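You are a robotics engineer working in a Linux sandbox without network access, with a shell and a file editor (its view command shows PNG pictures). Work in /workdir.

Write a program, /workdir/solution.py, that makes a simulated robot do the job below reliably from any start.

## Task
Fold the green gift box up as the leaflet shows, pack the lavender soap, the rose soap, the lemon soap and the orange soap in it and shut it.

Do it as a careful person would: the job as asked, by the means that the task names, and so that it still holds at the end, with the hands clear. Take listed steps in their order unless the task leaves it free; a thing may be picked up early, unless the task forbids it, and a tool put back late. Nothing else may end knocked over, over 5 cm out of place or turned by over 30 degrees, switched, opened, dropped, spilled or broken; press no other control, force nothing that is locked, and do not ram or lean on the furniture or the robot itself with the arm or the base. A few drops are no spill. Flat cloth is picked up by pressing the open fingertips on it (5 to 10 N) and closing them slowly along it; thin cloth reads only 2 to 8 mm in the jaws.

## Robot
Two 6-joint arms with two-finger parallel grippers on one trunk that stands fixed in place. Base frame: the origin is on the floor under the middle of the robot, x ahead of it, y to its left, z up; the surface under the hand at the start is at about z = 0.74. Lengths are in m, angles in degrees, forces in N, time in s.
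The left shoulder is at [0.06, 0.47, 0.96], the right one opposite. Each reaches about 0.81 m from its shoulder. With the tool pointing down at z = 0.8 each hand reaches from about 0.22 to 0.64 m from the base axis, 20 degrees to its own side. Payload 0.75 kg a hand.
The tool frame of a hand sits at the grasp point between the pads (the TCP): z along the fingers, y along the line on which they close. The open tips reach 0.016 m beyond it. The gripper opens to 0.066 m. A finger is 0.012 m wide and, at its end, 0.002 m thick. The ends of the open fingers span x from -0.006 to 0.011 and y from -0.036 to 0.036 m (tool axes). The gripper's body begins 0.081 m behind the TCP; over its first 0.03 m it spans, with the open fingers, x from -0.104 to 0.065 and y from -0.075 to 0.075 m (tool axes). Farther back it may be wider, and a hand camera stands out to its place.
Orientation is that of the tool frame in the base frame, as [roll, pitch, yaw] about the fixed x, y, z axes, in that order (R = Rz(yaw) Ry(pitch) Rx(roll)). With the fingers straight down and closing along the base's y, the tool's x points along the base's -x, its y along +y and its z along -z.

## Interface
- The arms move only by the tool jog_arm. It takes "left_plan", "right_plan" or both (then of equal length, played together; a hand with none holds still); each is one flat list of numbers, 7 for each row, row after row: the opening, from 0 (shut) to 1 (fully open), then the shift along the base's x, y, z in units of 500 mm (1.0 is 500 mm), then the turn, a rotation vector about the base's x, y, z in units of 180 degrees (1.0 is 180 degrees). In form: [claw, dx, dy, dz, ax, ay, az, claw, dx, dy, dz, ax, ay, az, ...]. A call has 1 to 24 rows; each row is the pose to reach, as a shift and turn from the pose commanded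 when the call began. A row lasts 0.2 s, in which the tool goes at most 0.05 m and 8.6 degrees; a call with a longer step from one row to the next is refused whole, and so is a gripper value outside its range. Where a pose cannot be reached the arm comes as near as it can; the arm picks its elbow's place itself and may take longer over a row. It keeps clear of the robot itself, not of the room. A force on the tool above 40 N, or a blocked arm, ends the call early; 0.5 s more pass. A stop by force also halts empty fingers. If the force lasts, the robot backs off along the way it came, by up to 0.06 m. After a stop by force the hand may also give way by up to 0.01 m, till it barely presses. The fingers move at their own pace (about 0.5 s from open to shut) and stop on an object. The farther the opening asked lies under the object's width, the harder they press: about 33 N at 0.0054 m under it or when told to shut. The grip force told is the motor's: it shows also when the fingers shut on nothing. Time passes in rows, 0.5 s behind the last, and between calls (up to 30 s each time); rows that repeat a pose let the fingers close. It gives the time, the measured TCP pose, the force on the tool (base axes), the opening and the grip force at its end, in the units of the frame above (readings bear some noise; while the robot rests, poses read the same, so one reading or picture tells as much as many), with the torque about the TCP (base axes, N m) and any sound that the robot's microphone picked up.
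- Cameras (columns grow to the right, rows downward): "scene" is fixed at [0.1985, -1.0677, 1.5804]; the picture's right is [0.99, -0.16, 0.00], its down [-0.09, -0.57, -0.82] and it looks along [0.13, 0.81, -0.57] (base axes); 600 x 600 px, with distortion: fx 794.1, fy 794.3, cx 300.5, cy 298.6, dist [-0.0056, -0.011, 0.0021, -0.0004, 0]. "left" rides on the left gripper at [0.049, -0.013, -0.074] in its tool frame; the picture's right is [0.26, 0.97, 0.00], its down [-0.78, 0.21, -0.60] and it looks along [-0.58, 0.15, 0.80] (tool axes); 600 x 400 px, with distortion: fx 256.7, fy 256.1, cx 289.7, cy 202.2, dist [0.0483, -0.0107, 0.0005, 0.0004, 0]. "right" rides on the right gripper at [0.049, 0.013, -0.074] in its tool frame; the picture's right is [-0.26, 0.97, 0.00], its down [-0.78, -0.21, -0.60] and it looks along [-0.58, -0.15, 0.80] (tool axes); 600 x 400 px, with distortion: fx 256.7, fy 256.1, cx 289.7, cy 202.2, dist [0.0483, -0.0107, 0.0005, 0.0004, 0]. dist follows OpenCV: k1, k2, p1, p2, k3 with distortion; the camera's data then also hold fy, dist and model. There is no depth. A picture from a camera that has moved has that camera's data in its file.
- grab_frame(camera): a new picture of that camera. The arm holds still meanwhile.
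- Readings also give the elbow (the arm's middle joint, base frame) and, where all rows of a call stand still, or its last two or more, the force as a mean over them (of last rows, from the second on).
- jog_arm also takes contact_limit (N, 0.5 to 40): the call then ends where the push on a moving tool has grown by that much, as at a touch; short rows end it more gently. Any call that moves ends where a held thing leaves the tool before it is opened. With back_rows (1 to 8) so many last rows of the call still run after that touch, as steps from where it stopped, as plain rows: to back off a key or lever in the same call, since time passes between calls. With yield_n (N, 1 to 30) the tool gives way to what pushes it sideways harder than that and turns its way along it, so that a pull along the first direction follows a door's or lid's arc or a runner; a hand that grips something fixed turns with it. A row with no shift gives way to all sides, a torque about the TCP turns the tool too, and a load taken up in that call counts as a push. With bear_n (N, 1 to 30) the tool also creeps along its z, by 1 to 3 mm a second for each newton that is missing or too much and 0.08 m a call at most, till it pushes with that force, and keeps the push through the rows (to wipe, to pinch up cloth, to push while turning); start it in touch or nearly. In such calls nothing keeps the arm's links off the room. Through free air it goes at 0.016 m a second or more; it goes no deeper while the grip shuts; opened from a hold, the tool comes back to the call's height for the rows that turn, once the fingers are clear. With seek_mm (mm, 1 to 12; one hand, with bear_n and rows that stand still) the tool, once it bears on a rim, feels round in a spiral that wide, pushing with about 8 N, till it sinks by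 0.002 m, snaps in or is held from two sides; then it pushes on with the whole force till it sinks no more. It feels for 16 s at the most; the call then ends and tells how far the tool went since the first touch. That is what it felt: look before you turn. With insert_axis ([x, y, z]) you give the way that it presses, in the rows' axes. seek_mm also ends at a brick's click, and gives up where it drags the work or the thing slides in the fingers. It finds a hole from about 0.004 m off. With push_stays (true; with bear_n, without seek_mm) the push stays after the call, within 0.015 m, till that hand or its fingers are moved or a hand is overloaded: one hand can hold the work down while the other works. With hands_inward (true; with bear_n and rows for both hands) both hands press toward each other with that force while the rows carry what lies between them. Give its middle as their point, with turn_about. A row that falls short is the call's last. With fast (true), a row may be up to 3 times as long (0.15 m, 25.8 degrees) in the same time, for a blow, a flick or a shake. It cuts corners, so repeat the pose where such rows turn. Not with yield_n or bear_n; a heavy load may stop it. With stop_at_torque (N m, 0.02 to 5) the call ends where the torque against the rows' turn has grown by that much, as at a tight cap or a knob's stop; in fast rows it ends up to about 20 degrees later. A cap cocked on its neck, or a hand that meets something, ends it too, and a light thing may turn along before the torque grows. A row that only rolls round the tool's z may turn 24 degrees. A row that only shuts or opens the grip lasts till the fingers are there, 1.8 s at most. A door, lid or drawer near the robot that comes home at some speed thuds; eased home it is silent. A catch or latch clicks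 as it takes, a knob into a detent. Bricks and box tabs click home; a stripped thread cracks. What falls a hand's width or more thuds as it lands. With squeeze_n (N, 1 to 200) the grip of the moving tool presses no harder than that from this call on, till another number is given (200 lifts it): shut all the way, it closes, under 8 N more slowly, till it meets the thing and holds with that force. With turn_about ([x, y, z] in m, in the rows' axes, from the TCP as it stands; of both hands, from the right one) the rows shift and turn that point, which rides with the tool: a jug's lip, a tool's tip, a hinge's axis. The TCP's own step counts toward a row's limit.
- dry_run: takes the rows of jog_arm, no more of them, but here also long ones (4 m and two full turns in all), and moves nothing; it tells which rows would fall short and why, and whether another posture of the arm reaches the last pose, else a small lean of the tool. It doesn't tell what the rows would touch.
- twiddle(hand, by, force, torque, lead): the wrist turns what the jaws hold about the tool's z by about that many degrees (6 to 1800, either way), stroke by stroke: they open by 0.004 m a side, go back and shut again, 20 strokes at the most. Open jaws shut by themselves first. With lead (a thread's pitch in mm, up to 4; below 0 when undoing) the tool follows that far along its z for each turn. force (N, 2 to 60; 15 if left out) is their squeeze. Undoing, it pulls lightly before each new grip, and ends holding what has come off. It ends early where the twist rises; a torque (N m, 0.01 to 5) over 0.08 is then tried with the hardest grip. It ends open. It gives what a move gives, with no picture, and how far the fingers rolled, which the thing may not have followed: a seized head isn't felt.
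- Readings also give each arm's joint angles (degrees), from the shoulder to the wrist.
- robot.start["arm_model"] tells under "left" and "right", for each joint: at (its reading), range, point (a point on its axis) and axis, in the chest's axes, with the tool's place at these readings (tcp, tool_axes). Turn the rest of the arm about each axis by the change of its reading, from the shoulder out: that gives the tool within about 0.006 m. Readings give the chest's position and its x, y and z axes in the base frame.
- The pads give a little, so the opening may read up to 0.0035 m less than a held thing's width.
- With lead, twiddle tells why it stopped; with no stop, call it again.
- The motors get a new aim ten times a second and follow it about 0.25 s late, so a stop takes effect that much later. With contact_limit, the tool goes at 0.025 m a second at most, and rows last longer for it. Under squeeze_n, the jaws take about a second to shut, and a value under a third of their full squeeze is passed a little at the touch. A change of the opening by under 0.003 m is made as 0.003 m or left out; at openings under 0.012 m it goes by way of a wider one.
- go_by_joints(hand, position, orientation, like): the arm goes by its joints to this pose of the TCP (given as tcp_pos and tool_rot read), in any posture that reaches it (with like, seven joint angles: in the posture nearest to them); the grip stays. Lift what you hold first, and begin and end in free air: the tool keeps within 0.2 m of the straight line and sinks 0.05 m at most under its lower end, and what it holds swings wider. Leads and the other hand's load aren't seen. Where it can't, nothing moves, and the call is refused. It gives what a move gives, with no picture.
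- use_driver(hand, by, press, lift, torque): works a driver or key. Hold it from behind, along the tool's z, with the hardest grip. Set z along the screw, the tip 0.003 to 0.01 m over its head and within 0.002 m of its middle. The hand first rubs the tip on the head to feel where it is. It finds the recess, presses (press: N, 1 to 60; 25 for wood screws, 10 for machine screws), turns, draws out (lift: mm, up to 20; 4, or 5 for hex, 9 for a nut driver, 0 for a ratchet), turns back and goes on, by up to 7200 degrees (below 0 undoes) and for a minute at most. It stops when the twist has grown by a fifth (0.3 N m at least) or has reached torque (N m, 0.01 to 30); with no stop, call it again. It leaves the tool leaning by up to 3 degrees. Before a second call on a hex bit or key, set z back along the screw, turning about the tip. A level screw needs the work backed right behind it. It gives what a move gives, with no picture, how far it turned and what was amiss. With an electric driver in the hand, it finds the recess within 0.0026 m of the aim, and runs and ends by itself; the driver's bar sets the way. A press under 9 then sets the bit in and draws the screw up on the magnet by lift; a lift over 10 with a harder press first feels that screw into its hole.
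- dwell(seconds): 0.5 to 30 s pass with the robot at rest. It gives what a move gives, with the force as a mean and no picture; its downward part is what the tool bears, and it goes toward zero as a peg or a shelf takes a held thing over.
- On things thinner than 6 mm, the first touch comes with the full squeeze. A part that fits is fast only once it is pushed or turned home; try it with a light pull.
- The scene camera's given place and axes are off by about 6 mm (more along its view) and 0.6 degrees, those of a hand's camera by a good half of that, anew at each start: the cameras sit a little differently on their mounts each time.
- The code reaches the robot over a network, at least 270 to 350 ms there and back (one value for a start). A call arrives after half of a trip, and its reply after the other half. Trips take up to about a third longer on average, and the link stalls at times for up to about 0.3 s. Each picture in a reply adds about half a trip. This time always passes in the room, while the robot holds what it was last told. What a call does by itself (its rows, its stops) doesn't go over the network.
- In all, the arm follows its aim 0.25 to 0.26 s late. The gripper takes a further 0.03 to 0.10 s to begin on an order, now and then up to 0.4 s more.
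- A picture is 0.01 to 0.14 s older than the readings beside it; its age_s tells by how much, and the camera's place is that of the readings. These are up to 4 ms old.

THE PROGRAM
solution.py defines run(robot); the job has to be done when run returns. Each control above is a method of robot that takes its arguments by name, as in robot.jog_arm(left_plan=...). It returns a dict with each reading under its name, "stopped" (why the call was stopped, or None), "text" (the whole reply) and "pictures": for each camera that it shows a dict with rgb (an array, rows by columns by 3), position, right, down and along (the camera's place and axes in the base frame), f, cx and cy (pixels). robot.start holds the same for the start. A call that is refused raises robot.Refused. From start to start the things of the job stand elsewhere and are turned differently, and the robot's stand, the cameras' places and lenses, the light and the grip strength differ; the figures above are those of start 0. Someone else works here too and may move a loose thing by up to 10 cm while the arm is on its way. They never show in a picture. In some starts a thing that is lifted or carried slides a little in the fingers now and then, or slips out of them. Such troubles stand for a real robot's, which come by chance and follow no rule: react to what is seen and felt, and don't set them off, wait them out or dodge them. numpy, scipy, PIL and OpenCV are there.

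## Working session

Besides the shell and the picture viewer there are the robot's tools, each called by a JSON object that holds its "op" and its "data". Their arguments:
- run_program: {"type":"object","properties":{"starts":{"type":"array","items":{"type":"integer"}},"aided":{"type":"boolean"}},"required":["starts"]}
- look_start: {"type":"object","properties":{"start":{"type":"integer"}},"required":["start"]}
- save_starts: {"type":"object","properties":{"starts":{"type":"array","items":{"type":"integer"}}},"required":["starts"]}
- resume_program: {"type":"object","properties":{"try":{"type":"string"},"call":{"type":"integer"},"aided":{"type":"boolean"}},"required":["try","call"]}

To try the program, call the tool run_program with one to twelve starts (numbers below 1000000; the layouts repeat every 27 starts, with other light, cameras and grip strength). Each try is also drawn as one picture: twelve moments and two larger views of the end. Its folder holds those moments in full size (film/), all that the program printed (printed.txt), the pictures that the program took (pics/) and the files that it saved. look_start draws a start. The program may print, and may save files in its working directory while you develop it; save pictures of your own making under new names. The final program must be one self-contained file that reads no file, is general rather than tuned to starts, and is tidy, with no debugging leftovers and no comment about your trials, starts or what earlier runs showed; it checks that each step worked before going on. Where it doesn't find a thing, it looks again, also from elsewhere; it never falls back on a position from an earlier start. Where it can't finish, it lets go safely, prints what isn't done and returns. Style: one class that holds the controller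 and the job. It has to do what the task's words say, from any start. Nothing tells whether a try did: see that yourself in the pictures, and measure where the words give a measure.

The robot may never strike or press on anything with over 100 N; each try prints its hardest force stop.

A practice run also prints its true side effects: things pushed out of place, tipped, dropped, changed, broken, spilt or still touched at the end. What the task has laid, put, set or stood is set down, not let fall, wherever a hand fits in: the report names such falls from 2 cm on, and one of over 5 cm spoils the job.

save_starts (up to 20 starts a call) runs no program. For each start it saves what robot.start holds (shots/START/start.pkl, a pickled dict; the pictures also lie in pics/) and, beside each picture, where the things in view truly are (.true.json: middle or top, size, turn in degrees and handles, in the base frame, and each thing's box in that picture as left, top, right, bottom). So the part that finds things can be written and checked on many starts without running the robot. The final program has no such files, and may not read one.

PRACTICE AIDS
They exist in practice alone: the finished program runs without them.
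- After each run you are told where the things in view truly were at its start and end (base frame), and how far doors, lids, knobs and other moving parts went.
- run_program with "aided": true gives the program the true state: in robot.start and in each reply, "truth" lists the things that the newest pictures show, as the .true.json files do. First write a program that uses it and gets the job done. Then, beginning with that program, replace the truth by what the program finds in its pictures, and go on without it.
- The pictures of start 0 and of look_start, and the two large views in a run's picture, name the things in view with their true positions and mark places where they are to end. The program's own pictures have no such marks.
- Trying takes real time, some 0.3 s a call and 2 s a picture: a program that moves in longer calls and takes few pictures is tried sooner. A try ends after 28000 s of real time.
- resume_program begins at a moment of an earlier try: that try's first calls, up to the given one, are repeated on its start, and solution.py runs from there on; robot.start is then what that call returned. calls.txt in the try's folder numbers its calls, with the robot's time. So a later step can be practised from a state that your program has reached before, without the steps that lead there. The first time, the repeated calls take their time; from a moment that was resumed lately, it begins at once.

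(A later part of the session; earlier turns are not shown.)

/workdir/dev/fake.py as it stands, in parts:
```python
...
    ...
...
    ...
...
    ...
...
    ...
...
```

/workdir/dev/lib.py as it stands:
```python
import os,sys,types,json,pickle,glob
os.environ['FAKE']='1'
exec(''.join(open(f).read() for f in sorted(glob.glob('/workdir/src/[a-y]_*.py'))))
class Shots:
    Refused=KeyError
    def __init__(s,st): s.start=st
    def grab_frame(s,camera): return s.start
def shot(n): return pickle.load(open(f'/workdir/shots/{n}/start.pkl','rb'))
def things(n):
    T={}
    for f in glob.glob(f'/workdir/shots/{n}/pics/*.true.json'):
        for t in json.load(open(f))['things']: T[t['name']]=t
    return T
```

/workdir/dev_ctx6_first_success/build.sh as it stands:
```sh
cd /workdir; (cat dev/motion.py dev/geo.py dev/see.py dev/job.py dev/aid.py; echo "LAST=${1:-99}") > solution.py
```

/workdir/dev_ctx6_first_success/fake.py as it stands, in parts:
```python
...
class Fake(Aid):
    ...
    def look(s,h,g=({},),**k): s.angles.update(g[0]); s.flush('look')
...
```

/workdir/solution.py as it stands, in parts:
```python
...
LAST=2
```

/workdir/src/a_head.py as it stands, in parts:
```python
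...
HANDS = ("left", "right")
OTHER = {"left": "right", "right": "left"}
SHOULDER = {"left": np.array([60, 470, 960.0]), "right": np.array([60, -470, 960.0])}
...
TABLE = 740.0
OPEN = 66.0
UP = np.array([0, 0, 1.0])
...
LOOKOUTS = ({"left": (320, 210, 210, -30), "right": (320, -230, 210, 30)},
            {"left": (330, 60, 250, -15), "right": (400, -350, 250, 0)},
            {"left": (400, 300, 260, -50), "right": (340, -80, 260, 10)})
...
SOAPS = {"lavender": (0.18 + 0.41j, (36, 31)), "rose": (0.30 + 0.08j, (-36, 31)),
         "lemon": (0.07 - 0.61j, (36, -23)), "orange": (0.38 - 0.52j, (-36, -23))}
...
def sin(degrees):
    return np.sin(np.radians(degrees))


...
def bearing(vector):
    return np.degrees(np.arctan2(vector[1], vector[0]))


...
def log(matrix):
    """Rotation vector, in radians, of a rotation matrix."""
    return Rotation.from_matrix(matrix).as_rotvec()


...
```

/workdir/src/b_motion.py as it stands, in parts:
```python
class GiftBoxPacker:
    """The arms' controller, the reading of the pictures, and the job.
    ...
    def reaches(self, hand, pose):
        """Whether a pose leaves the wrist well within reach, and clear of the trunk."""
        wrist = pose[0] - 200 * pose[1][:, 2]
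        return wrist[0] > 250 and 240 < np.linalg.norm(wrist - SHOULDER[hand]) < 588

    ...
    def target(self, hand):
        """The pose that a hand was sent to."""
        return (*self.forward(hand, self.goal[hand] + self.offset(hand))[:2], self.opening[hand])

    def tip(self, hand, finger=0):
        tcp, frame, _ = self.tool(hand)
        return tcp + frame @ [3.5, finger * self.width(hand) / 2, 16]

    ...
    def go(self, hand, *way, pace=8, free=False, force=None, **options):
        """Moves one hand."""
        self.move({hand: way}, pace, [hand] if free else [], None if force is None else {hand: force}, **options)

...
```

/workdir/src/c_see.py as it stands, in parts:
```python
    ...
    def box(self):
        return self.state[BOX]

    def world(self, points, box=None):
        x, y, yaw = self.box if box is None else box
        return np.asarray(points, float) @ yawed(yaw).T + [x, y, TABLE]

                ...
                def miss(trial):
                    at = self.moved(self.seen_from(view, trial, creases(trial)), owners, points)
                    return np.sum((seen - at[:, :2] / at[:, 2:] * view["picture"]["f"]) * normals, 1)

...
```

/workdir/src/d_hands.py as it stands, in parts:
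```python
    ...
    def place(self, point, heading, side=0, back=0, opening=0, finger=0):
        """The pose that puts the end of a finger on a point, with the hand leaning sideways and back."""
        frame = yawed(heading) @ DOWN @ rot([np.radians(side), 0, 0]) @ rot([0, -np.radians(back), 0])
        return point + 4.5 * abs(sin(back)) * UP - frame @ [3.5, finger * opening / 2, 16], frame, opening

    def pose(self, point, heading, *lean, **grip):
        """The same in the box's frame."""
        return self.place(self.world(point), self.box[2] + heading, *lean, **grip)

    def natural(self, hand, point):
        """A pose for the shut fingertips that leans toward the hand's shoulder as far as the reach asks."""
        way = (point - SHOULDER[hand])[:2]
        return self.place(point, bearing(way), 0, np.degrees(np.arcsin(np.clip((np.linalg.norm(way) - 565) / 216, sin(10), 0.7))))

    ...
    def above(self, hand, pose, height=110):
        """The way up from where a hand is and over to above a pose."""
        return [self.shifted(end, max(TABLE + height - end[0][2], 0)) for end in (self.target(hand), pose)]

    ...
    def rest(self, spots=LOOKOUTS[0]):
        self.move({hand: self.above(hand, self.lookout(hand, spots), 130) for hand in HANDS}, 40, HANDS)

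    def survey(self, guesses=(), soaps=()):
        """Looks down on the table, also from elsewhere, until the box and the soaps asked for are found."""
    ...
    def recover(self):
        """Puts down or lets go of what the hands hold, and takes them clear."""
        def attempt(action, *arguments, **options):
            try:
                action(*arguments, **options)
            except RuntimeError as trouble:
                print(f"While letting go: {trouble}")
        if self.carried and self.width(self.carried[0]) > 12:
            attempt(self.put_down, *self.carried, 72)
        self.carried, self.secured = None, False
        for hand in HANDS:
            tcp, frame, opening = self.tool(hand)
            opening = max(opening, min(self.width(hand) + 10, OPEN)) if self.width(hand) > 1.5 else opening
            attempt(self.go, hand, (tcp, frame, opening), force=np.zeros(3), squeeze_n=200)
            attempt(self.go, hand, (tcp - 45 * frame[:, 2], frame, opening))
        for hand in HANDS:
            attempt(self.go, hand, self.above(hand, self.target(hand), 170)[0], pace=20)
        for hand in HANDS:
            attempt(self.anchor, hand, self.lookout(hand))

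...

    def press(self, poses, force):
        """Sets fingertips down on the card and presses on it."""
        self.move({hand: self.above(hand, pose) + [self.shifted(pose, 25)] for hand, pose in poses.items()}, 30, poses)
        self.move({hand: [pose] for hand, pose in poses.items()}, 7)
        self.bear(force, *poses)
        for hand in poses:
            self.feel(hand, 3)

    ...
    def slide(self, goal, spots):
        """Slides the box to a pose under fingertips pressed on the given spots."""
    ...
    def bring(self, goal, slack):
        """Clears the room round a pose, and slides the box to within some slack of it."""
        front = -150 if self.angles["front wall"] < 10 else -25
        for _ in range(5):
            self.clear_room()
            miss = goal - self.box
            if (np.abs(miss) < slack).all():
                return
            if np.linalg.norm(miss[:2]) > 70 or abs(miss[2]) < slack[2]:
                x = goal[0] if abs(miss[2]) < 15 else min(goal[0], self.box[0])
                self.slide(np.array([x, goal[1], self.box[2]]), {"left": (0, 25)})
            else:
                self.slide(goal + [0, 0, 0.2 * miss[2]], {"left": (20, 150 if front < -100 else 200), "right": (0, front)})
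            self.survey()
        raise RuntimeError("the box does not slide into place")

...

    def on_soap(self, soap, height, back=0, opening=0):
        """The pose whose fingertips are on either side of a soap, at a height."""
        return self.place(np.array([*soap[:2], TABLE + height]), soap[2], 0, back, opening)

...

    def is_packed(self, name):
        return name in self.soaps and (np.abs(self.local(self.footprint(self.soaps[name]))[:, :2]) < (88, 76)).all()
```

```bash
            try:
                step()
            except RuntimeError as trouble:
                print(f"Trying to {what}: {trouble}")
                self.recover()
                try:
                    self.survey(guesses)
                except RuntimeError as lost:
                    print(f"Looking again: {lost}")
                    continue
            if done():
                return True
        return False

    def work(self):
        steps = list(self.steps())
        for count, step in enumerate(steps):
            if not self.achieve(*step):
                self.recover()
                print("Not done: " + "; ".join(what for what, *_ in steps[count:]))
                return
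        print("The box is folded, packed and shut.")


def run(robot):
    GiftBoxPacker(robot).work()
E
python3 - <<'E'
p='/workdir/src/a_head.py'; s=open(p).read()
s=s.replace("import re\n","import re\nfrom functools import partial\n")
s=s.replace('''(-36, -23))}
''','''(-36, -23))}

# The states in which the front wall, the back wall and the lid may be found after work on them.
FRONT_GUESSES = [dict(zip(("front wall", "wall top", "inner wall"), angles))
                 for angles in ((90, 90, 90), (53, 30, 5), (45, 60, 50), (15, 15, 0), (0, 0, 0))]
BACK_GUESSES = [{"back wall": angle} for angle in (45, 20, 0)]
LID_GUESSES = [{"back wall": wall, "lid": lid, "lid flap": flap} for wall, lid, flap in ((90, 90, 88), (85, 75, 70), (60, 50, 55), (45, 10, 50))]
''')
open(p,'w').write(s)
E
cat > src/z_aid.py <<'E'


import json,builtins,pickle,glob,os,time,traceback
def print(*a): builtins.print(*a,file=open('log.txt','a')) if not os.environ.get('FAKE') else builtins.print(*a)
np.set_printoptions(precision=0,suppress=True,linewidth=200)
def short(n): return ''.join(w[0] for w in n.split())
def vec(v): return ','.join('%d'%round(x) for x in v)
class Aid(GiftBoxPacker):
    kept=0; tang={}; noted={}; tsoap={}; pics=[]
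    def truth(s):
        for t in s.reading.get('truth',[]):
            if t['name'].endswith('soap') and 'centre' in t and 'goal' not in t['name']: s.tsoap={**s.tsoap,t['name'][:-5]:t}
        T={t['name'][15:]:t for t in s.reading.get('truth',[]) if 'gift' in t['name']}
        s.tang=ang={**s.tang,**{k:t['now'] for k,t in T.items() if 'now' in t}}
        F=folded(ang); A=[];B=[]
        for k,t in T.items():
            if 'pivot' in t and k in('front wall','back wall','left side','right side','lid','lid flap','inner wall'):
                R,sh=F[k]; A.append((R@[*PANELS[k][1],0]+sh)[:2]); B.append(np.array(t['pivot'][:2])*1000)
        if '' in T: A.append([0,0]); B.append(np.array(T['']['centre'][:2])*1000)
        if len(A)<3: return s.box,ang,None
        A=np.array(A)@[1,1j]; B=np.array(B)@[1,1j]; r=np.sum((B-B.mean())*np.conj(A-A.mean())); r/=abs(r); c=B.mean()-r*A.mean()
        return np.array([c.real,c.imag,np.degrees(np.angle(r))]),ang,T.get('',{}).get('tilt')
    def explain(s,views,guesses,moved,limit):
        pre=(s.state.copy(),s.doubt.copy(),dict(s.angles),set(s.locked))
        ok=GiftBoxPacker.explain(s,views,guesses,moved,limit); s.kept+=1
        if 'truth' in s.reading: s.reading={**s.reading,'truth':s.robot.last.get('truth',s.reading['truth'])}
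        box,ang,tilt=s.truth(); st,_,an=s.fits[int(np.argmin(s.mis))]
        pickle.dump(dict(views=[(v['camera'],{**v['picture'],'rgb':cv2.imencode('.png',v['picture']['rgb'])[1]},v['joints']) for v in views],args=(guesses,moved,limit),pre=pre,white=s.white,chain=s.chain,truth=(box,ang,tilt)),open('v%03d.pkl'%s.kept,'wb'))
        print('LOOK' if ok else 'BAD',s.kept,''.join(v['camera'][0] for v in views),vec(st[BOX]),'err',vec(st[BOX]-box),'mis','/'.join('%.2f'%m for m in s.mis).replace('0.','.'),' '.join(f'{short(k)}={an.get(k,0):.0f}/{ang.get(k,0):.0f}' for k in PANELS if k not in s.locked and max(abs(an.get(k,0)),abs(ang.get(k,0)))>3),'tilt %s'%tilt if tilt else '')
        return ok
    def sinfo(s,k):
        t=s.tsoap.get(k); p=s.soaps.get(k)
        if p is None: return k[:3]+' unseen'+(' true %s'%vec([*np.array(t['centre'])*1000,t['yaw'],t['tilt']]) if t else '')
        return k[:3]+' '+vec(p)+('(%s)'%vec([*(p[:2]-np.array(t['centre'][:2])*1000),(p[2]-t['yaw']+90)%180-90]) if t else '')
    def note(s,tag=None,h=None,finger=0,misfits=None,fits=None,survey=None,soap=None):
        if misfits: s.mis,s.fits=misfits,fits; return
        if os.environ.get('FAKE'): return
        if 'truth' in s.reading: s.reading={**s.reading,'truth':s.robot.last.get('truth',s.reading['truth'])}
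        box,ang,tilt=s.truth()
        if soap: print('   soap',s.sinfo(soap)); return
        if survey is not None:
            o=' '.join(s.sinfo(k) for k in SOAPS)
            if s.stage<2 or s.stage>10: print('   soaps',o)
            return
        ch={k:v for k,v in ang.items() if abs(v-s.noted.get(k,0))>1.9}; s.noted={**s.noted,**ch}
        g=s.target(h)[0]; p=s.tool(h)[0]; o=[h[0].upper(),vec(finger()) if finger else vec((s.tip(h)-[*box[:2],TABLE])@yawed(box[2])),'lag',vec((p-g)@yawed(box[2]))]
        F=[np.linalg.norm(s.reading[k+'_wrist_force']) for k in HANDS]
        if max(F)>33: o+=['F',vec(F)]
        print('  ',str(tag).replace(' ',''),*o,'d',vec(np.r_[(box[:2]-s.box[:2])@yawed(box[2])[:2,:2],box[2]-s.box[2]]),' '.join(f'{short(k)}={v:.0f}' for k,v in ch.items()),'tilt %s'%tilt if tilt else '')
    def recover(s):
        print('RECOVER t',s.reading['time_s'],'|'.join(l.split(', line ')[1].split('\n')[0].replace(', in ',':') for l in traceback.format_tb(__import__('sys').exc_info()[2])[1:5])); s.snap(); GiftBoxPacker.recover(s)
    def snap(s,*cams):
        for c in cams or ('scene',): s.robot.grab_frame(camera=c)
class Ear:
    def __init__(s,r): s.r=r; s.last=s.start=r.start; s.Refused=r.Refused; s.seen=set()
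    def __getattr__(s,n):
        def f(**k):
            s.last=r=getattr(s.r,n)(**k)
            odd={k:v for k,v in r.items() if not k.startswith(('left','right','chest','time','truth','text','pictures','stopped','taken','stops'))}
            if odd: print('      HEARD',n,str(odd)[:200])
            return r
        return f
def run(robot):
    robot=Ear(robot); t0=time.time()
    if robot.start['time_s']>0:
        for f in sorted(glob.glob('/workdir/runs/*/st_%.1f.pkl'%robot.start['time_s']))[::-1]:
            d=pickle.load(open(f,'rb'))
            if np.abs(np.array(d['at'])-robot.start['left_joint angles']).max()<.3: break
        s=Aid.__new__(Aid); s.__dict__=d; s.robot=robot; s.reading=robot.start
    else:
        s=Aid(robot); s.stage=0
    for step in list(s.steps())[s.stage:LAST]:
        print('==',s.stage,step[0])
        try: ok=s.achieve(*step)
        except Exception: print(traceback.format_exc()[-900:]); break
        if not ok: print('FAILED',step[0]); break
        s.stage+=1; s.snap(); s.wait(.5); s.at=s.reading['left_joint angles']
        print('== saved',s.stage,'t',s.reading['time_s'],'real %d'%(time.time()-t0))
        pickle.dump({k:(v[:2] if k=='views' else v) for k,v in s.__dict__.items() if k not in('robot','reading')},open('st_%.1f.pkl'%s.reading['time_s'],'wb'))
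    else: print('ALL DONE')
E
cat > dev/build.sh <<'E'
cd /workdir
if [ "$1" = final ]; then cat src/[a-y]_*.py | python3 dev/strip.py > solution.py; else (cat src/*.py; echo "LAST=${1:-99}") > solution.py; fi
python3 -m py_compile solution.py
E
cat > dev/fake.py <<'E'
exec(open('dev/lib.py').read()); exec(open('dev/check.py').read()); np.set_printoptions(precision=0,suppress=True,linewidth=200)
TP=json.load(open('dev/true_pose.json')); LOW=[]
class Fake(GiftBoxPacker):
    worst={}; check=False
    def joints(s,h): return s.goal[h] if h in s.goal else GiftBoxPacker.joints(s,h)
    def width(s,h):
        w=s.opening.get(h,66); n=sys._getframe(1).f_code.co_name
        return {'pick_up':39,'put_down':39,'grasp':9,'pinch':3}.get(n,w)
    def wait(s,t): pass
    def snap(s,*a): pass
    def note(s,*a,**k): pass
    def feel(s,*a): pass
    def anchor(s,h,p): s.goal[h]=s.aim[h]=s.inverse(h,*p[:2],s.chain[h]['zero'])
    def play(s,steps,o):
        for h in steps[0]: s.aim[h]=steps[-1][h][0]
    def grab(s,c): return {'bare':0}
    def sample(s,v,f,p): return np.ones(len(p))
    def search(s,v): s.box[:]=s.b0
    def soaps_in(s,v,floor=0):
        return {k:p.copy() for k,p in s.true.items()}
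    def put_down(s,h,spot,*a):
        k=min(s.true,key=lambda k:np.linalg.norm(s.true[k][:2]-s.carried[1][:2])); s.log.append(f'{h[0]}{k[:2]}{s.true[k]}{a[0] or ""}>{spot}'); GiftBoxPacker.put_down(s,h,spot,*a); s.true[k]=spot.copy()
    def explain(s,v,g,*a): s.angles.update(g[0] if g else {}); return True
    def flush(s,tag):
        if s.worst: print('  ',tag,{k:v for k,v in s.worst.items() if v[0]<(25 if k=='hh' else 15)})
        s.worst={}
    def move(s,ways,pace=22,free=(),forces=None,**o):
        rows={h:s.trace(h,w,pace) for h,w in ways.items()}; n=max(map(len,rows.values()),default=1)
        fr=sys._getframe(1)
        while fr.f_code.co_name in('go','press','release','hold','bear','rest'): fr=fr.f_back
        for k in sorted(set(range(0,n,2))|{n-1}) if s.check else []:
            st={h:rows[h][min(k,len(rows[h])-1)] if h in rows else (s.goal[h],s.opening[h]) for h in HANDS}
            P={h:(*s.forward(h,q)[:2],w) for h,(q,w) in st.items()}
            if s.stage>0 and fr.f_code.co_name not in('approach','pick_up','put_down','pack'):
                for h in P: c=np.vstack(cloud(h,P[h])); c=c[c[:,2]<TABLE+30]; LOW.append(c[np.argsort(c[:,1])[:3]])
            for key,v in clear(s,P,s.angles,{h:q for h,(q,w) in st.items()}).items():
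                if v<s.worst.get(key,[999])[0]: s.worst[key]=(round(v),fr.f_code.co_name,fr.f_lineno)
        for h in rows:
            for q,w in rows[h]:
                m=np.degrees(np.minimum(q-s.chain[h]['limits'][:,0],s.chain[h]['limits'][:,1]-q))
                if m.min()<s.worst.get(h[0]+'lim',[999])[0]: s.worst[h[0]+'lim']=(round(m.min()),int(m.argmin()),fr.f_code.co_name,fr.f_lineno)
        GiftBoxPacker.move(s,ways,pace,(),forces,**o)
def make(n):
    s=Fake(Shots(shot(n))); s.b0=np.array(TP[str(n)] if isinstance(TP,dict) else TP[n],float)*[1000,1000,1]; s.log=[]; s.worst={}; s.stage=0
    s.true={k[:-5]:np.array([t['centre'][0]*1000,t['centre'][1]*1000,(t['yaw']+90)%180-90]) for k,t in things(n).items() if k.endswith('soap') and 'goal' not in k and 'centre' in t}
    s.true.setdefault('lavender',np.array([300,-250,0.])); return s
if sys.argv[1]=='park':
    for n in range(27):
        s=make(n); s.check=len(sys.argv)>2
        try: s.begin(); s.bring((355,30,8),(10,12,4))
        except RuntimeError as e: s.log.append('!!'+str(e))
        print(n,*s.log); s.check and s.flush('')
elif sys.argv[1]!='none':
    s=make(7); first=int(sys.argv[1])
    for s.stage,(what,f,*_) in enumerate(s.steps()):
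        s.check=s.stage>=first; f()
        if s.check: print('==',what); s.flush('')
        s.worst={}; _[0]()
    if LOW: L=np.vstack(LOW); print([ (x,L[(L[:,0]>=x)&(L[:,0]<x+50),1].min(initial=0).round()) for x in range(200,600,50)])
E
sh dev/build.sh 2; python3 dev/fake.py park 2>&1 | sed 's/\. */ /g; s/  */ /g; s/\[ /[/g; s/ \]/]/g' | cut -c1-190
```

```text
153
Traceback (most recent call last):
 File "/workdir/dev/fake py", line 50, in <module>
 try: s begin(); s bring((355,30,8),(10,12,4))
 ~~~~~~~^^^^^^^^^^^^^^^^^^^^^^
 File "<string>", line 683, in bring
TypeError: can only concatenate tuple (not "list") to tuple
```

```bash
cd /workdir; sed -i 's/self.slide(goal + \[0, 0, 0.2 \* miss\[2\]\]/self.slide(goal + 0.2 * miss * UP/' src/d_hands.py; python3 dev/fake.py park 2>&1 | sed -E 's/([0-9])\./\1/g; s/  */ /g; s/\[ /[/g; s/ \]/]/g' | cut -c1-190;  python3 dev/fake.py 1 2>&1 | cut -c1-330
```

```text
0 rla[414 -270 -68]>[300 -345 0] ror[524 -268 -22]>[380 -345 0] rro[310 -249 76]>[460 -345 0] rle[398 -146 37]>[540 -345 0]
1 rro[499 -278 -28]>[300 -345 0] rla[333 -214 -50]>[380 -345 0] ror[588 -169 -87]-20>[460 -345 0] rle[481 -97 77]>[540 -345 0]
2 rla[315 -248 -19]>[300 -345 0] ror[431 -212 75]>[380 -345 0] rro[321 -101 -56]>[460 -345 0] rle[496 -46 34]10>[540 -345 0]
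3 rro[301 -284 -66]>[300 -345 0] rle[482 -189 -23]>[520 -345 0] rla[344 -185 20]>[600 -345 0]
4 rla[405 -182 7]>[300 -345 0] rle[541 -160 -51]>[380 -345 0] rro[512 -66 73]10>[560 -345 0]
5 rro[503 -165 53]>[300 -345 0] rla[336 -124 -75]>[380 -345 0] ror[521 -43 28]20>[460 -345 0] rle[514 31 11]40>[540 -345 0]
6 rro[305 -280 -36]>[300 -345 0] rle[445 -238 20]>[510 -345 0] rla[301 -197 -76]>[590 -345 0]
7 rle[372 -245 -47]>[520 -345 0] rro[541 -190 36]>[600 -345 0]
8 rla[357 -210 30]>[300 -345 0] rle[350 -103 -60]>[380 -345 0] rro[268 -91 -81]>[460 -345 0] ror[520 -73 89]10>[540 -345 0]
9 ror[428 -201 -9]>[300 -345 0] rro[289 -96 -22]>[380 -345 0] rle[449 -43 62]>[460 -345 0] rla[323 8 2]>[540 -345 0]
10 rle[379 -240 -45]>[300 -345 0] rla[506 -202 87]>[380 -345 0] rro[447 -109 4]>[460 -345 0] ror[320 -107 -44]>[540 -345 0]
11 ror[309 -295 -90]>[400 -345 0] rla[396 -253 30]>[480 -345 0] rle[493 -221 35]>[560 -345 0]
12 rle[647 -263 -34]20>[340 -345 0] ror[378 -258 80]>[420 -345 0] rro[551 -187 0]>[500 -345 0] rla[336 -126 48]>[580 -345 0]
13 rla[442 -195 87]>[300 -345 0] rle[342 -164 74]>[380 -345 0] rro[434 -124 5]>[460 -345 0] !!the orange soap cannot be got at
14 ror[470 -187 -36]>[300 -345 0] rro[288 -115 -83]>[380 -345 0] rle[390 -48 84]>[460 -345 0] rla[488 -31 81]10>[540 -345 0]
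15 ror[499 -203 77]>[300 -345 0] rla[385 -170 -40]>[380 -345 0] rro[386 -99 -3]>[460 -345 0] rle[484 -33 67]10>[540 -345 0]
16 rla[471 -239 -41]>[300 -345 0] rle[265 -202 87]>[380 -345 0] ror[548 -144 -80]>[460 -345 0] rro[340 -115 -12]>[540 -345 0]
17 rro[465 -298 -23]>[300 -345 0] rla[570 -227 78]>[380 -345 0] rle[329 -119 -38]>[460 -345 0] ror[479 -59 36]10>[540 -345 0]
18 rla[300 -250 0]>[300 -345 0] ror[420 -221 44]>[380 -345 0] rle[615 -182 -39]40>[460 -345 0] rro[299 -122 88]>[540 -345 0]
19 ror[537 -212 32]>[300 -345 0] rro[415 -177 -42]>[380 -345 0] !!the lemon soap cannot be got at
20 ror[407 -260 47]>[300 -345 0] rro[316 -212 55]>[380 -345 0] lla[496 -33 -63]30>[360 -75 0] rla[360 -75 0]>[460 -345 0] rle[279 -25 -15]>[540 -345 0]
21 ror[325 -143 22]>[300 -345 0] rle[540 -140 -3]>[380 -345 0] rro[456 -98 -62]>[460 -345 0] rla[346 -54 -78]>[540 -345 0]
22 rla[501 -188 -61]>[300 -345 0] rle[390 -74 -83]>[380 -345 0] ror[488 -74 6]>[460 -345 0] rro[345 29 -26]>[540 -345 0]
23 ror[457 -290 -12]>[380 -345 0] rle[325 -209 40]>[460 -345 0] rla[273 -101 86]>[540 -345 0]
24 rro[366 -280 30]>[300 -345 0] rle[471 -175 2]>[380 -345 0] rla[313 -154 -79]>[580 -345 0]
25 rle[379 -220 -58]>[300 -345 0] ror[424 -103 -84]>[380 -345 0] lla[528 -45 -43]40>[400 -75 0] rla[400 -75 0]>[460 -345 0] rro[323 -23 40]>[540 -345 0]
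26 rro[371 -191 23]>[300 -345 0] ror[281 -127 -74]>[380 -345 0] rla[579 -106 17]20>[460 -345 0] rle[365 -102 25]>[540 -345 0] !!the box does not slide into place
== fold the right side up
    {'hh': (22, 'survey', 597), 'rplat': (12, 'slide', 663), 'rlim': (14, 1, 'pick_up', 743), 'llim': (9, 1, 'fold_side', 864)}
== fold the left side up
    {'hh': (21, 'survey', 597), 'llim': (10, 1, 'draw', 657)}
== turn the front ears in
    {'rlim': (14, 1, 'fold_ears', 889)}
== turn the back ears in
    {}
== fold the front wall up
    {}
== fold the inner wall down
    {'hh': (17, 'work', 945), 'rbody': (0, 'work', 945)}
== fold the back wall up
    {}
== fold the lid's right wing
    {}
== fold the lid's left wing
    {}
== fold the lid's flap
    {}
== pack the lavender soap
    {'rbody': (12, 'put_down', 755), 'rlim': (9, 1, 'put_down', 756)}
== pack the rose soap
    {'rlim': (14, 1, 'pick_up', 742)}
== pack the lemon soap
    {}
== pack the orange soap
    {}
== shut the lid
    {'lbody': (0, 'shut', 1128)}
[(200, np.float64(-26.0)), (250, np.float64(-149.0)), (300, np.float64(-151.0)), (350, np.float64(-206.0)), (400, np.float64(-273.0)), (450, np.float64(-100.0)), (500, np.float64(0.0)), (550, np.float64(0.0))]
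```

```bash
cd /workdir; python3 - <<'E'
p='src/d_hands.py'; s=open(p).read()
s=s.replace('''            if np.linalg.norm(miss[:2]) > 70 or abs(miss[2]) < slack[2]:
                x = goal[0] if abs(miss[2]) < 15 else min(goal[0], self.box[0])
                self.slide(np.array([x, goal[1], self.box[2]]), {"left": (0, 25)})
''','''            unturned = np.array([goal[0] if abs(miss[2]) < 15 else min(goal[0], self.box[0]), goal[1], self.box[2]])
            if np.linalg.norm(unturned - self.box) > 70 or abs(miss[2]) < slack[2]:
                self.slide(unturned, {"left": (0, 25)})
''')
a=s.index("    def on_soap"); b=s.index("    def is_packed")
s=s[:a]+'''    def on_soap(self, soap, height, lean=(0, 0), opening=0):
        """The pose whose fingertips are on either side of a soap, at a height."""
        return self.place(np.array([*soap[:2], TABLE + height + 15 * abs(sin(lean[0]))]), soap[2], *lean, opening)

    def footprint(self, soap, fingers=False):
        points = [(u, v, 0) for u in range(-30, 31, 12) for v in (-20, -7, 7, 20)] + fingers * [(0, 38, 0), (0, -38, 0)]
        return self.world(points, soap)

    def is_aside(self, soap):
        """Whether a soap lies clear of the folding, and where the right hand takes it from straight above."""
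        return self.footprint(soap)[:, 1].max() < -300 and self.reaches("right", self.on_soap(soap, 6))

    def grip_for(self, soap):
        """The hand, its heading and the least lean with which it reaches a soap."""
        leans = sorted(itertools.product((0, 6, -6, 12, -12), (0, 10, -10, 20, 30, 40)), key=lambda lean: 3 * abs(lean[0]) + abs(lean[1]))
        for hand, lean, turn in itertools.product(HANDS[::-1], leans, (0, 180, -180)):
            heading = soap[2] + turn
            if (not turn or abs(heading - bearing(soap - SHOULDER[hand])) < 80) and self.reaches(hand, self.on_soap((*soap[:2], heading), 6, lean)):
                return hand, heading, lean
        raise RuntimeError("a soap lies out of reach")

    def free_spot(self, name, hand, lean):
        """A bare place for a soap: aside for the right hand, and within the right hand's reach for the left."""
        others = [soap for other, soap in self.soaps.items() if other != name]
        rows = (-350, -365, -335, -380, -395) if hand == "right" else range(-150, 40, 15)
        for yaw, y, x in itertools.product((0, 45, -45, 90), rows, range(300, 620, 10)):
            spot = np.array([x, y, yaw], float)
            room = self.footprint(spot, True)
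            gaps = [min(cdist(room, self.footprint(soap)).min(), cdist(room[:-2], self.footprint(soap, True)).min()) for soap in others]
            if (min(gaps, default=99) > 16 and self.reaches(hand, self.on_soap(spot, 6, lean))
                    and (self.is_aside(spot) if hand == "right" else self.reaches("right", self.on_soap(spot, 6)))
                    and np.mean(sum(self.sample(view, view["bare"], room) for view in self.views) > 0) > 0.95):
                return spot
        raise RuntimeError(f"there is no room for the {name} soap")

    def approach(self, name):
        """Looks at a soap from near by, wherever it now is; gives the hand for it, and how that has to lean."""
        for _ in range(4):
            if name not in self.soaps:
                self.survey(soaps=[name])
            soap = self.soaps.pop(name)
            hand, heading, lean = self.grip_for(soap)
            if np.linalg.norm(self.target(OTHER[hand])[0][:2] - soap[:2]) < 300:
                self.rest({hand: LOOKOUTS[0][hand], OTHER[hand]: (320, SHOULDER[OTHER[hand]][1] * 0.7, 210, 0)})
            way = (soap - SHOULDER[hand])[:2]
            beyond = max(1 - 575 / np.linalg.norm(way), 0)
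            hover = self.on_soap((*(soap[:2] - beyond * way), bearing(way) if beyond else heading), 80, (0, min(lean[1], 0)), OPEN)
            self.go(hand, *self.above(hand, hover, 96), pace=40, free=True)
            self.soaps.update(self.soaps_in(self.grab(hand)))
            self.note(soap=name)
            if name in self.soaps and np.linalg.norm(self.soaps[name][:2] - soap[:2]) < 20:
                self.soaps[name][2] = heading + (self.soaps[name][2] - heading + 90) % 180 - 90
                return hand, lean
        raise RuntimeError(f"the {name} soap does not show from near by")

    def pick_up(self, name, hand, lean):
        soap = self.soaps.pop(name)
        self.go(hand, self.on_soap(soap, 40, lean, 62), pace=25, free=True)
        self.go(hand, self.on_soap(soap, 6, lean, 62), pace=12)
        self.go(hand, self.on_soap(soap, 6, lean), squeeze_n=15)
        self.note(("soap", round(self.width(hand), 1)), hand)
        if not 34 < self.width(hand) < 46:
            raise RuntimeError(f"the {name} soap is not between the fingers")
        self.carried = hand, soap, lean
        self.go(hand, self.on_soap(soap, 40, lean), pace=15)

    def put_down(self, hand, spot, lean, height, floor=0):
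        """Carries the soap over to a spot at a height, sets it down and lets go."""
        self.go(hand, *self.above(hand, self.on_soap(spot, height, lean), height + 10), pace=30)
        if self.width(hand) < 12:
            raise RuntimeError("the soap has slipped out")
        self.go(hand, self.on_soap(spot, floor + 5, lean), pace=10)
        self.go(hand, self.on_soap(spot, floor + 5, lean, 47), squeeze_n=200)
        self.carried = None
        self.go(hand, self.on_soap(spot, 30, lean, 47), self.on_soap(spot, 85, lean, 47), pace=15)

    def lay_aside(self, name, hand, lean, height):
        spot = self.free_spot(name, hand, lean)
        self.pick_up(name, hand, lean)
        self.put_down(hand, spot, lean, height)
        self.soaps[name] = spot

    def clear_room(self):
        """Lays aside the soaps that are in the way of the folding."""
        for _ in range(10):
            names = [name for name, soap in self.soaps.items() if not self.is_aside(soap)]
            if not names:
                return
            name = min(names, key=lambda name: self.soaps[name][1])
            grip = self.approach(name)
            if not self.is_aside(self.soaps[name]):
                self.lay_aside(name, *grip, 40)
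            if all(map(self.is_aside, self.soaps.values())):
                self.survey(soaps=SOAPS)
        raise RuntimeError("the soaps do not stay aside")

    def pack(self, name):
        """Puts a soap in its place in the box, and looks that it lies there."""
        hand, lean = self.approach(name)
        while hand == "left" or any(lean):
            self.lay_aside(name, hand, lean, 74)
            hand, lean = self.approach(name)
        self.pick_up(name, hand, lean)
        self.go(hand, self.pose((0, -170, 45), 0), self.pose((0, -125, 80), 0), pace=30)
        self.look(hand, moved=4)
        spot = np.array([*self.world((*SOAPS[name][1], 0))[:2], self.box[2]])
        self.put_down(hand, spot, lean, 74, 3)
        self.go(hand, self.pose((15, -10, 125), 0, 0, -10, OPEN), pace=25, free=True)
        self.soaps.update(self.soaps_in(self.grab(hand), 3))
        self.note(soap=name)

'''+s[b:]
open(p,'w').write(s)
E
sed -i 's/< 588/< 590/' src/b_motion.py; sed -i 's/{a\[0\] or ""}/{a[0] if any(a[0]) else ""}/' dev/fake.py
python3 dev/fake.py park c 2>&1 | sed -E 's/([0-9])\./\1/g; s/  */ /g; s/\[ /[/g; s/ \]/]/g; s/\[[0-9]+ -350 0\]//g; s/'"'"'//g' | cut -c1-210
```

```text
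0 rla[414 -270 -68]> ror[524 -268 -22]> rro[310 -249 76]> rle[398 -146 37]>
 {}
1 rro[499 -278 -28]> rla[333 -214 -50]> ror[588 -169 -87](6, 0)> rle[481 -97 77]>
 {rreach: (10, put_down, 757), rlim: (5, 1, pick_up, 748)}
2 rla[315 -248 -19]> ror[431 -212 75]> rro[321 -101 -56]> rle[496 -46 34](0, 10)>
 {rlim: (9, 1, pick_up, 747)}
3 rro[301 -284 -66]> rle[482 -189 -23]> rla[344 -185 20]>
 {rlim: (14, 1, put_down, 760)}
4 rla[405 -182 7]> rle[541 -160 -51]> rro[512 -66 73](0, 10)>
 {rlim: (9, 1, pick_up, 748)}
5 rro[503 -165 53]> rla[336 -124 -75]> ror[521 -43 28](0, 20)> rle[514 31 11](0, 40)>
 {rj5: (12, put_down, 763), rlim: (5, 1, pick_up, 747)}
6 rro[305 -280 -36]> rle[445 -238 20]> rla[301 -197 -76]>
 {}
7 rle[372 -245 -47]> rro[541 -190 36]>
 {rplat: (12, slide, 663), rlim: (14, 1, pick_up, 748)}
8 rla[357 -210 30]> rle[350 -103 -60]> rro[268 -91 -81]> ror[520 -73 89](0, 10)>
 {rreach: (14, put_down, 757), rlim: (6, 1, pick_up, 748)}
9 ror[428 -201 -9]> rro[289 -96 -22]> rle[449 -43 62]> rla[323 8 2]>
 {rlim: (8, 1, pick_up, 748)}
10 rle[379 -240 -45]> rla[506 -202 87]> rro[447 -109 4]> ror[320 -107 -44]>
 {}
11 ror[309 -295 -90]> rla[396 -253 30]> rle[493 -221 35]>
 {}
12 rle[647 -263 -34](0, 20)> ror[378 -258 80]> rro[551 -187 0]> rla[336 -126 48]>
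 {rj5: (10, put_down, 760), rlim: (6, 1, pick_up, 748)}
13 rla[442 -195 87]> rle[342 -164 74]> rro[434 -124 5]> !!a soap lies out of reach
 {}
14 ror[470 -187 -36]> rro[288 -115 -83]> rle[390 -48 84]> rla[488 -31 81](0, 10)>
 {lplat: (1, slide, 663), rreach: (13, pick_up, 746), rlim: (6, 1, pick_up, 748)}
15 ror[499 -203 77]> rla[385 -170 -40]> rro[386 -99 -3]> rle[484 -33 67](0, 10)>
 {rplat: (9, slide, 663), rlim: (9, 1, pick_up, 748)}
16 rla[471 -239 -41]> rle[265 -202 87]> ror[548 -144 -80]> rro[340 -115 -12]>
 {rreach: (13, pick_up, 746), rplat: (14, pick_up, 747), rlim: (6, 1, pick_up, 747)}
17 rro[465 -298 -23]> rla[570 -227 78]> rle[329 -119 -38]> ror[479 -59 36](0, 10)>
 {rlim: (12, 1, pick_up, 748)}
18 rla[300 -250 0]> ror[420 -221 44]> rle[615 -182 -39](-12, 0)> rro[299 -122 88]>
 {rreach: (13, pick_up, 746), rlim: (6, 1, pick_up, 748)}
19 ror[537 -212 32]> rro[415 -177 -42]> rle[563 -61 -87](0, 40)> !!the right hand does not reach [480 -280 797]
 {rlim: (3, 1, pick_up, 747)}
20 ror[407 -260 47]> rro[316 -212 55]> rla[496 -33 -63](6, 10)> rle[279 -25 -15]>
 {rreach: (13, put_down, 757), rlim: (6, 1, pick_up, 748)}
21 ror[325 -143 22]> rle[540 -140 -3]> rro[456 -98 -62]> rla[346 -54 -78]>
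 {rreach: (14, put_down, 757), rlim: (6, 1, pick_up, 747)}
22 rla[501 -188 -61]> rle[390 -74 -83]> ror[488 -74 6]> rro[345 29 -26]>
 {rreach: (13, put_down, 757), rlim: (6, 1, pick_up, 748)}
23 ror[457 -290 -12]> rle[325 -209 40]> rla[273 -101 86]>
 {}
24 rro[366 -280 30]> rle[471 -175 2]> rla[313 -154 -79]>
 {}
25 rle[379 -220 -58]> ror[424 -103 -84]> rla[528 -45 -43](-12, 0)> rro[323 -23 40]>
 {rreach: (11, pick_up, 746), rlim: (5, 1, pick_up, 747)}
26 rro[371 -191 23]> ror[281 -127 -74]> rla[579 -106 17](0, 20)> rle[365 -102 25]>
 {rplat: (0, slide, 663), rlim: (11, 1, pick_up, 748)}
```

```bash
cd /workdir; python3 - <<'E'
p='src/d_hands.py'; s=open(p).read()
s=s.replace('''                self.slide(goal + 0.2 * miss * UP, {"left": (20, 150 if front < -100 else 200), "right": (0, front)})
''','''                self.slide(goal + 0.2 * miss * UP, {hand: (np.clip(300 - self.world((0, v, 0))[0], 0, 65), v) for hand, v in zip(HANDS, spots)})
''').replace('''        front = -150 if self.angles["front wall"] < 10 else -25
''','''        spots = (160, -150) if self.angles["front wall"] < 10 else (200, -25)
''')
s=s.replace('''    def press(self, poses, force):
        """Sets fingertips down on the card and presses on it."""''','''    def press(self, poses, force, height=3):
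        """Sets fingertips down on something of a known height, and presses on it."""''').replace("self.feel(hand, 3)","self.feel(hand, height)")
a=s.index("    def on_soap"); b=s.index("    def is_packed")
s=s[:a]+'''    def on_soap(self, soap, height, opening=0):
        """The pose whose fingertips are on either side of a soap, at a height."""
        return self.place(np.array([*soap[:2], TABLE + height]), soap[2], opening=opening)

    def footprint(self, soap, fingers=False):
        points = [(u, v, 0) for u in range(-30, 31, 12) for v in (-20, -7, 7, 20)] + fingers * [(0, 38, 0), (0, -38, 0)]
        return self.world(points, soap)

    def in_reach(self, soap):
        return self.reaches("right", self.on_soap(soap, 6))

    def is_aside(self, soap):
        return self.footprint(soap)[:, 1].max() < -300 and self.in_reach(soap)

    def free_spot(self, name):
        """A bare place for a soap, clear of the folding and of the other soaps."""
        others = [soap for other, soap in self.soaps.items() if other != name]
        for yaw, y, x in itertools.product((0, 45, -45, 90), (-350, -365, -335, -380, -395), range(300, 620, 10)):
            spot = np.array([x, y, yaw], float)
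            room = self.footprint(spot, True)
            gaps = [min(cdist(room, self.footprint(soap)).min(), cdist(room[:-2], self.footprint(soap, True)).min()) for soap in others]
            if (min(gaps, default=99) > 16 and self.is_aside(spot)
                    and np.mean(sum(self.sample(view, view["bare"], room) for view in self.views) > 0) > 0.95):
                return spot
        raise RuntimeError(f"there is no room for the {name} soap")

    def approach(self, name):
        """Looks at a soap from near by, wherever it now is. One that lies too far off is drawn nearer under a fingertip."""
        for _ in range(7):
            if name not in self.soaps:
                self.survey(soaps=[name])
            thought = self.soaps.pop(name)
            hand = "right" if np.linalg.norm((thought - SHOULDER["right"])[:2]) < 715 else "left"
            if np.linalg.norm(self.target(OTHER[hand])[0][:2] - thought[:2]) < 300:
                self.rest({hand: LOOKOUTS[0][hand], OTHER[hand]: (320, SHOULDER[OTHER[hand]][1] * 0.7, 210, 0)})
            way = (thought - SHOULDER[hand])[:2]
            beyond = way * max(1 - 585 / np.linalg.norm(way), 0)
            hover = self.on_soap((*(thought[:2] - beyond), bearing(way) if np.linalg.norm(beyond) > 6 else thought[2]), 80, OPEN)
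            self.go(hand, *self.above(hand, hover, 96), pace=40, free=True)
            self.soaps.update(self.soaps_in(self.grab(hand)))
            self.note(soap=name)
            soap = self.soaps.get(name)
            if soap is None or np.linalg.norm(soap[:2] - thought[:2]) > 20:
                continue
            if hand == "right" and self.in_reach(soap):
                soap[2] = thought[2] + (soap[2] - thought[2] + 90) % 180 - 90
                return
            shift = (0, -110) if hand == "left" else -way * (1 - 560 / np.linalg.norm(way))
            poses = [self.natural(hand, np.array([*point, TABLE + 18])) for point in np.linspace(soap[:2], soap[:2] + shift, 6)]
            self.press({hand: poses[0]}, 5, 18)
            self.go(hand, *poses[1:], pace=12)
            self.release(hand)
            soap[:2] += shift
        raise RuntimeError(f"the {name} soap cannot be got at")

    def pick_up(self, name):
        soap = self.soaps.pop(name)
        self.go("right", self.on_soap(soap, 40, 62), pace=25, free=True)
        self.go("right", self.on_soap(soap, 6, 62), pace=12)
        self.go("right", self.on_soap(soap, 6), squeeze_n=15)
        self.note(("soap", round(self.width("right"), 1)), "right")
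        if not 34 < self.width("right") < 46:
            raise RuntimeError(f"the {name} soap is not between the fingers")
        self.carried = soap
        self.go("right", self.on_soap(soap, 40), pace=15)

    def put_down(self, spot, height, floor=0):
        """Carries the soap over to a spot at a height, sets it down and lets go."""
        self.go("right", *self.above("right", self.on_soap(spot, height), height + 16), pace=30)
        if self.width("right") < 12:
            raise RuntimeError("the soap has slipped out")
        self.go("right", self.on_soap(spot, floor + 5), pace=10)
        self.go("right", self.on_soap(spot, floor + 5, 47), squeeze_n=200)
        self.carried = None
        self.go("right", self.on_soap(spot, 30, 47), self.on_soap(spot, 85, 47), pace=15)

    def clear_room(self):
        """Lays aside the soaps that are in the way of the folding."""
        for _ in range(10):
            names = [name for name, soap in self.soaps.items() if not self.is_aside(soap)]
            if not names:
                return
            name = min(names, key=lambda name: self.soaps[name][1])
            self.approach(name)
            if not self.is_aside(self.soaps[name]):
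                spot = self.free_spot(name)
                self.pick_up(name)
                self.put_down(spot, 40)
                self.soaps[name] = spot
            if all(map(self.is_aside, self.soaps.values())):
                self.survey(soaps=SOAPS)
        raise RuntimeError("the soaps do not stay aside")

    def pack(self, name):
        """Puts a soap in its place in the box, and looks that it lies there."""
        self.approach(name)
        self.pick_up(name)
        self.go("right", self.pose((0, -170, 45), 0), self.pose((0, -125, 80), 0), pace=30)
        self.look("right", moved=4)
        self.put_down(np.array([*self.world((*SOAPS[name][1], 0))[:2], self.box[2]]), 74, 3)
        self.go("right", self.pose((15, -10, 125), 0, 0, -10, OPEN), pace=25, free=True)
        self.soaps.update(self.soaps_in(self.grab("right"), 3))
        self.note(soap=name)

'''+s[b:]
s=s.replace('''        if self.carried and self.width(self.carried[0]) > 12:
            attempt(self.put_down, *self.carried, 72)''','''        if self.carried is not None and self.width("right") > 12:
            attempt(self.put_down, self.carried, 74)''')
open(p,'w').write(s)
p='dev/fake.py'; s=open(p).read()
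a=s.index("    def put_down"); b=s.index("    def explain")
s=s[:a]+'''    def put_down(s,spot,*a):
        k=min(s.true,key=lambda k:np.linalg.norm(s.true[k][:2]-s.carried[:2])); s.log.append(f'{k[:2]}>{spot[0]:.0f}'); GiftBoxPacker.put_down(s,spot,*a); s.true[k]=spot.copy()
    def press(s,poses,force,height=3):
        GiftBoxPacker.press(s,poses,force,height); s.drag=None
        if height>3: h=list(poses)[0]; s.drag=min(s.true,key=lambda k:np.linalg.norm(s.true[k][:2]-s.tip(h)[:2]))
    def release(s,*h):
        if getattr(s,'drag',None): s.true[s.drag][:2]=s.tip(h[0])[:2]; s.log.append('drag'+h[0][0]); s.drag=None
        GiftBoxPacker.release(s,*h)
'''+s[b:]
open(p,'w').write(s)
E
python3 dev/fake.py park c 2>&1 | sed -E 's/'"'"'//g; s/rlim: [^)]*\)//; s/rreach: \(1[^)]*\)//' | paste - - | cut -c1-210; sh dev/build.sh 2
```

```text
0 la>300 or>380 ro>460 le>540	    {}
1 ro>300 la>380 dragr or>460 le>540	    {rreach: (5, approach, 738), }
2 la>300 or>380 ro>460 dragr le>540	    {rreach: (5, approach, 738), }
3 ro>300 le>520 la>600	    {}
4 la>300 le>380 dragr ro>560	    {rreach: (5, approach, 738), }
5 ro>300 la>380 dragr or>460 dragr le>540	    {rreach: (5, approach, 738), }
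6 ro>300 le>510 la>590	    {}
7 le>520 ro>600	    {}
8 la>300 le>380 ro>460 dragr or>540	    {rreach: (5, approach, 738), }
9 or>300 ro>380 le>460 la>540	    {, }
10 le>300 la>380 ro>460 or>540	    {}
11 or>400 la>480 le>560	    {}
12 dragr le>300 or>380 ro>460 la>540	    {rreach: (5, approach, 738), }
13 la>300 le>380 ro>460 dragr or>540	    {rreach: (5, approach, 738), }
14 or>300 ro>380 le>460 dragr la>540	    {rreach: (5, approach, 738), }
15 or>300 la>380 ro>460 dragr le>540	    {rreach: (5, approach, 738), }
16 la>300 le>380 or>460 ro>540	    {, rplat: (14, pick_up, 747), }
17 ro>300 la>380 le>460 dragr or>540	    {rreach: (5, approach, 738), }
18 la>300 or>380 dragr le>460 ro>540	    {rreach: (5, approach, 738), }
19 or>300 ro>380 dragr le>460 dragl dragr la>540	    {lreach: (8, approach, 738), rreach: (5, approach, 738), llim: (11, 1, approach, 739), }
20 or>300 ro>380 dragr la>460 le>540	    {rreach: (5, approach, 738), }
21 or>300 le>380 ro>460 la>540	    {, }
22 la>300 le>380 or>460 ro>540	    {rreach: (9, approach, 727), }
23 or>380 le>460 la>540	    {}
24 ro>300 le>380 la>580	    {}
25 le>300 or>380 dragr la>460 ro>540	    {rreach: (5, approach, 738), }
26 ro>300 or>380 dragr la>460 le>540	    {rreach: (5, approach, 738), }
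```

```bash
cd /workdir; sed -i 's/- 565) \/ 216/- 558) \/ 216/' src/d_hands.py; sh dev/build.sh 3
```

```text
(no output)
```

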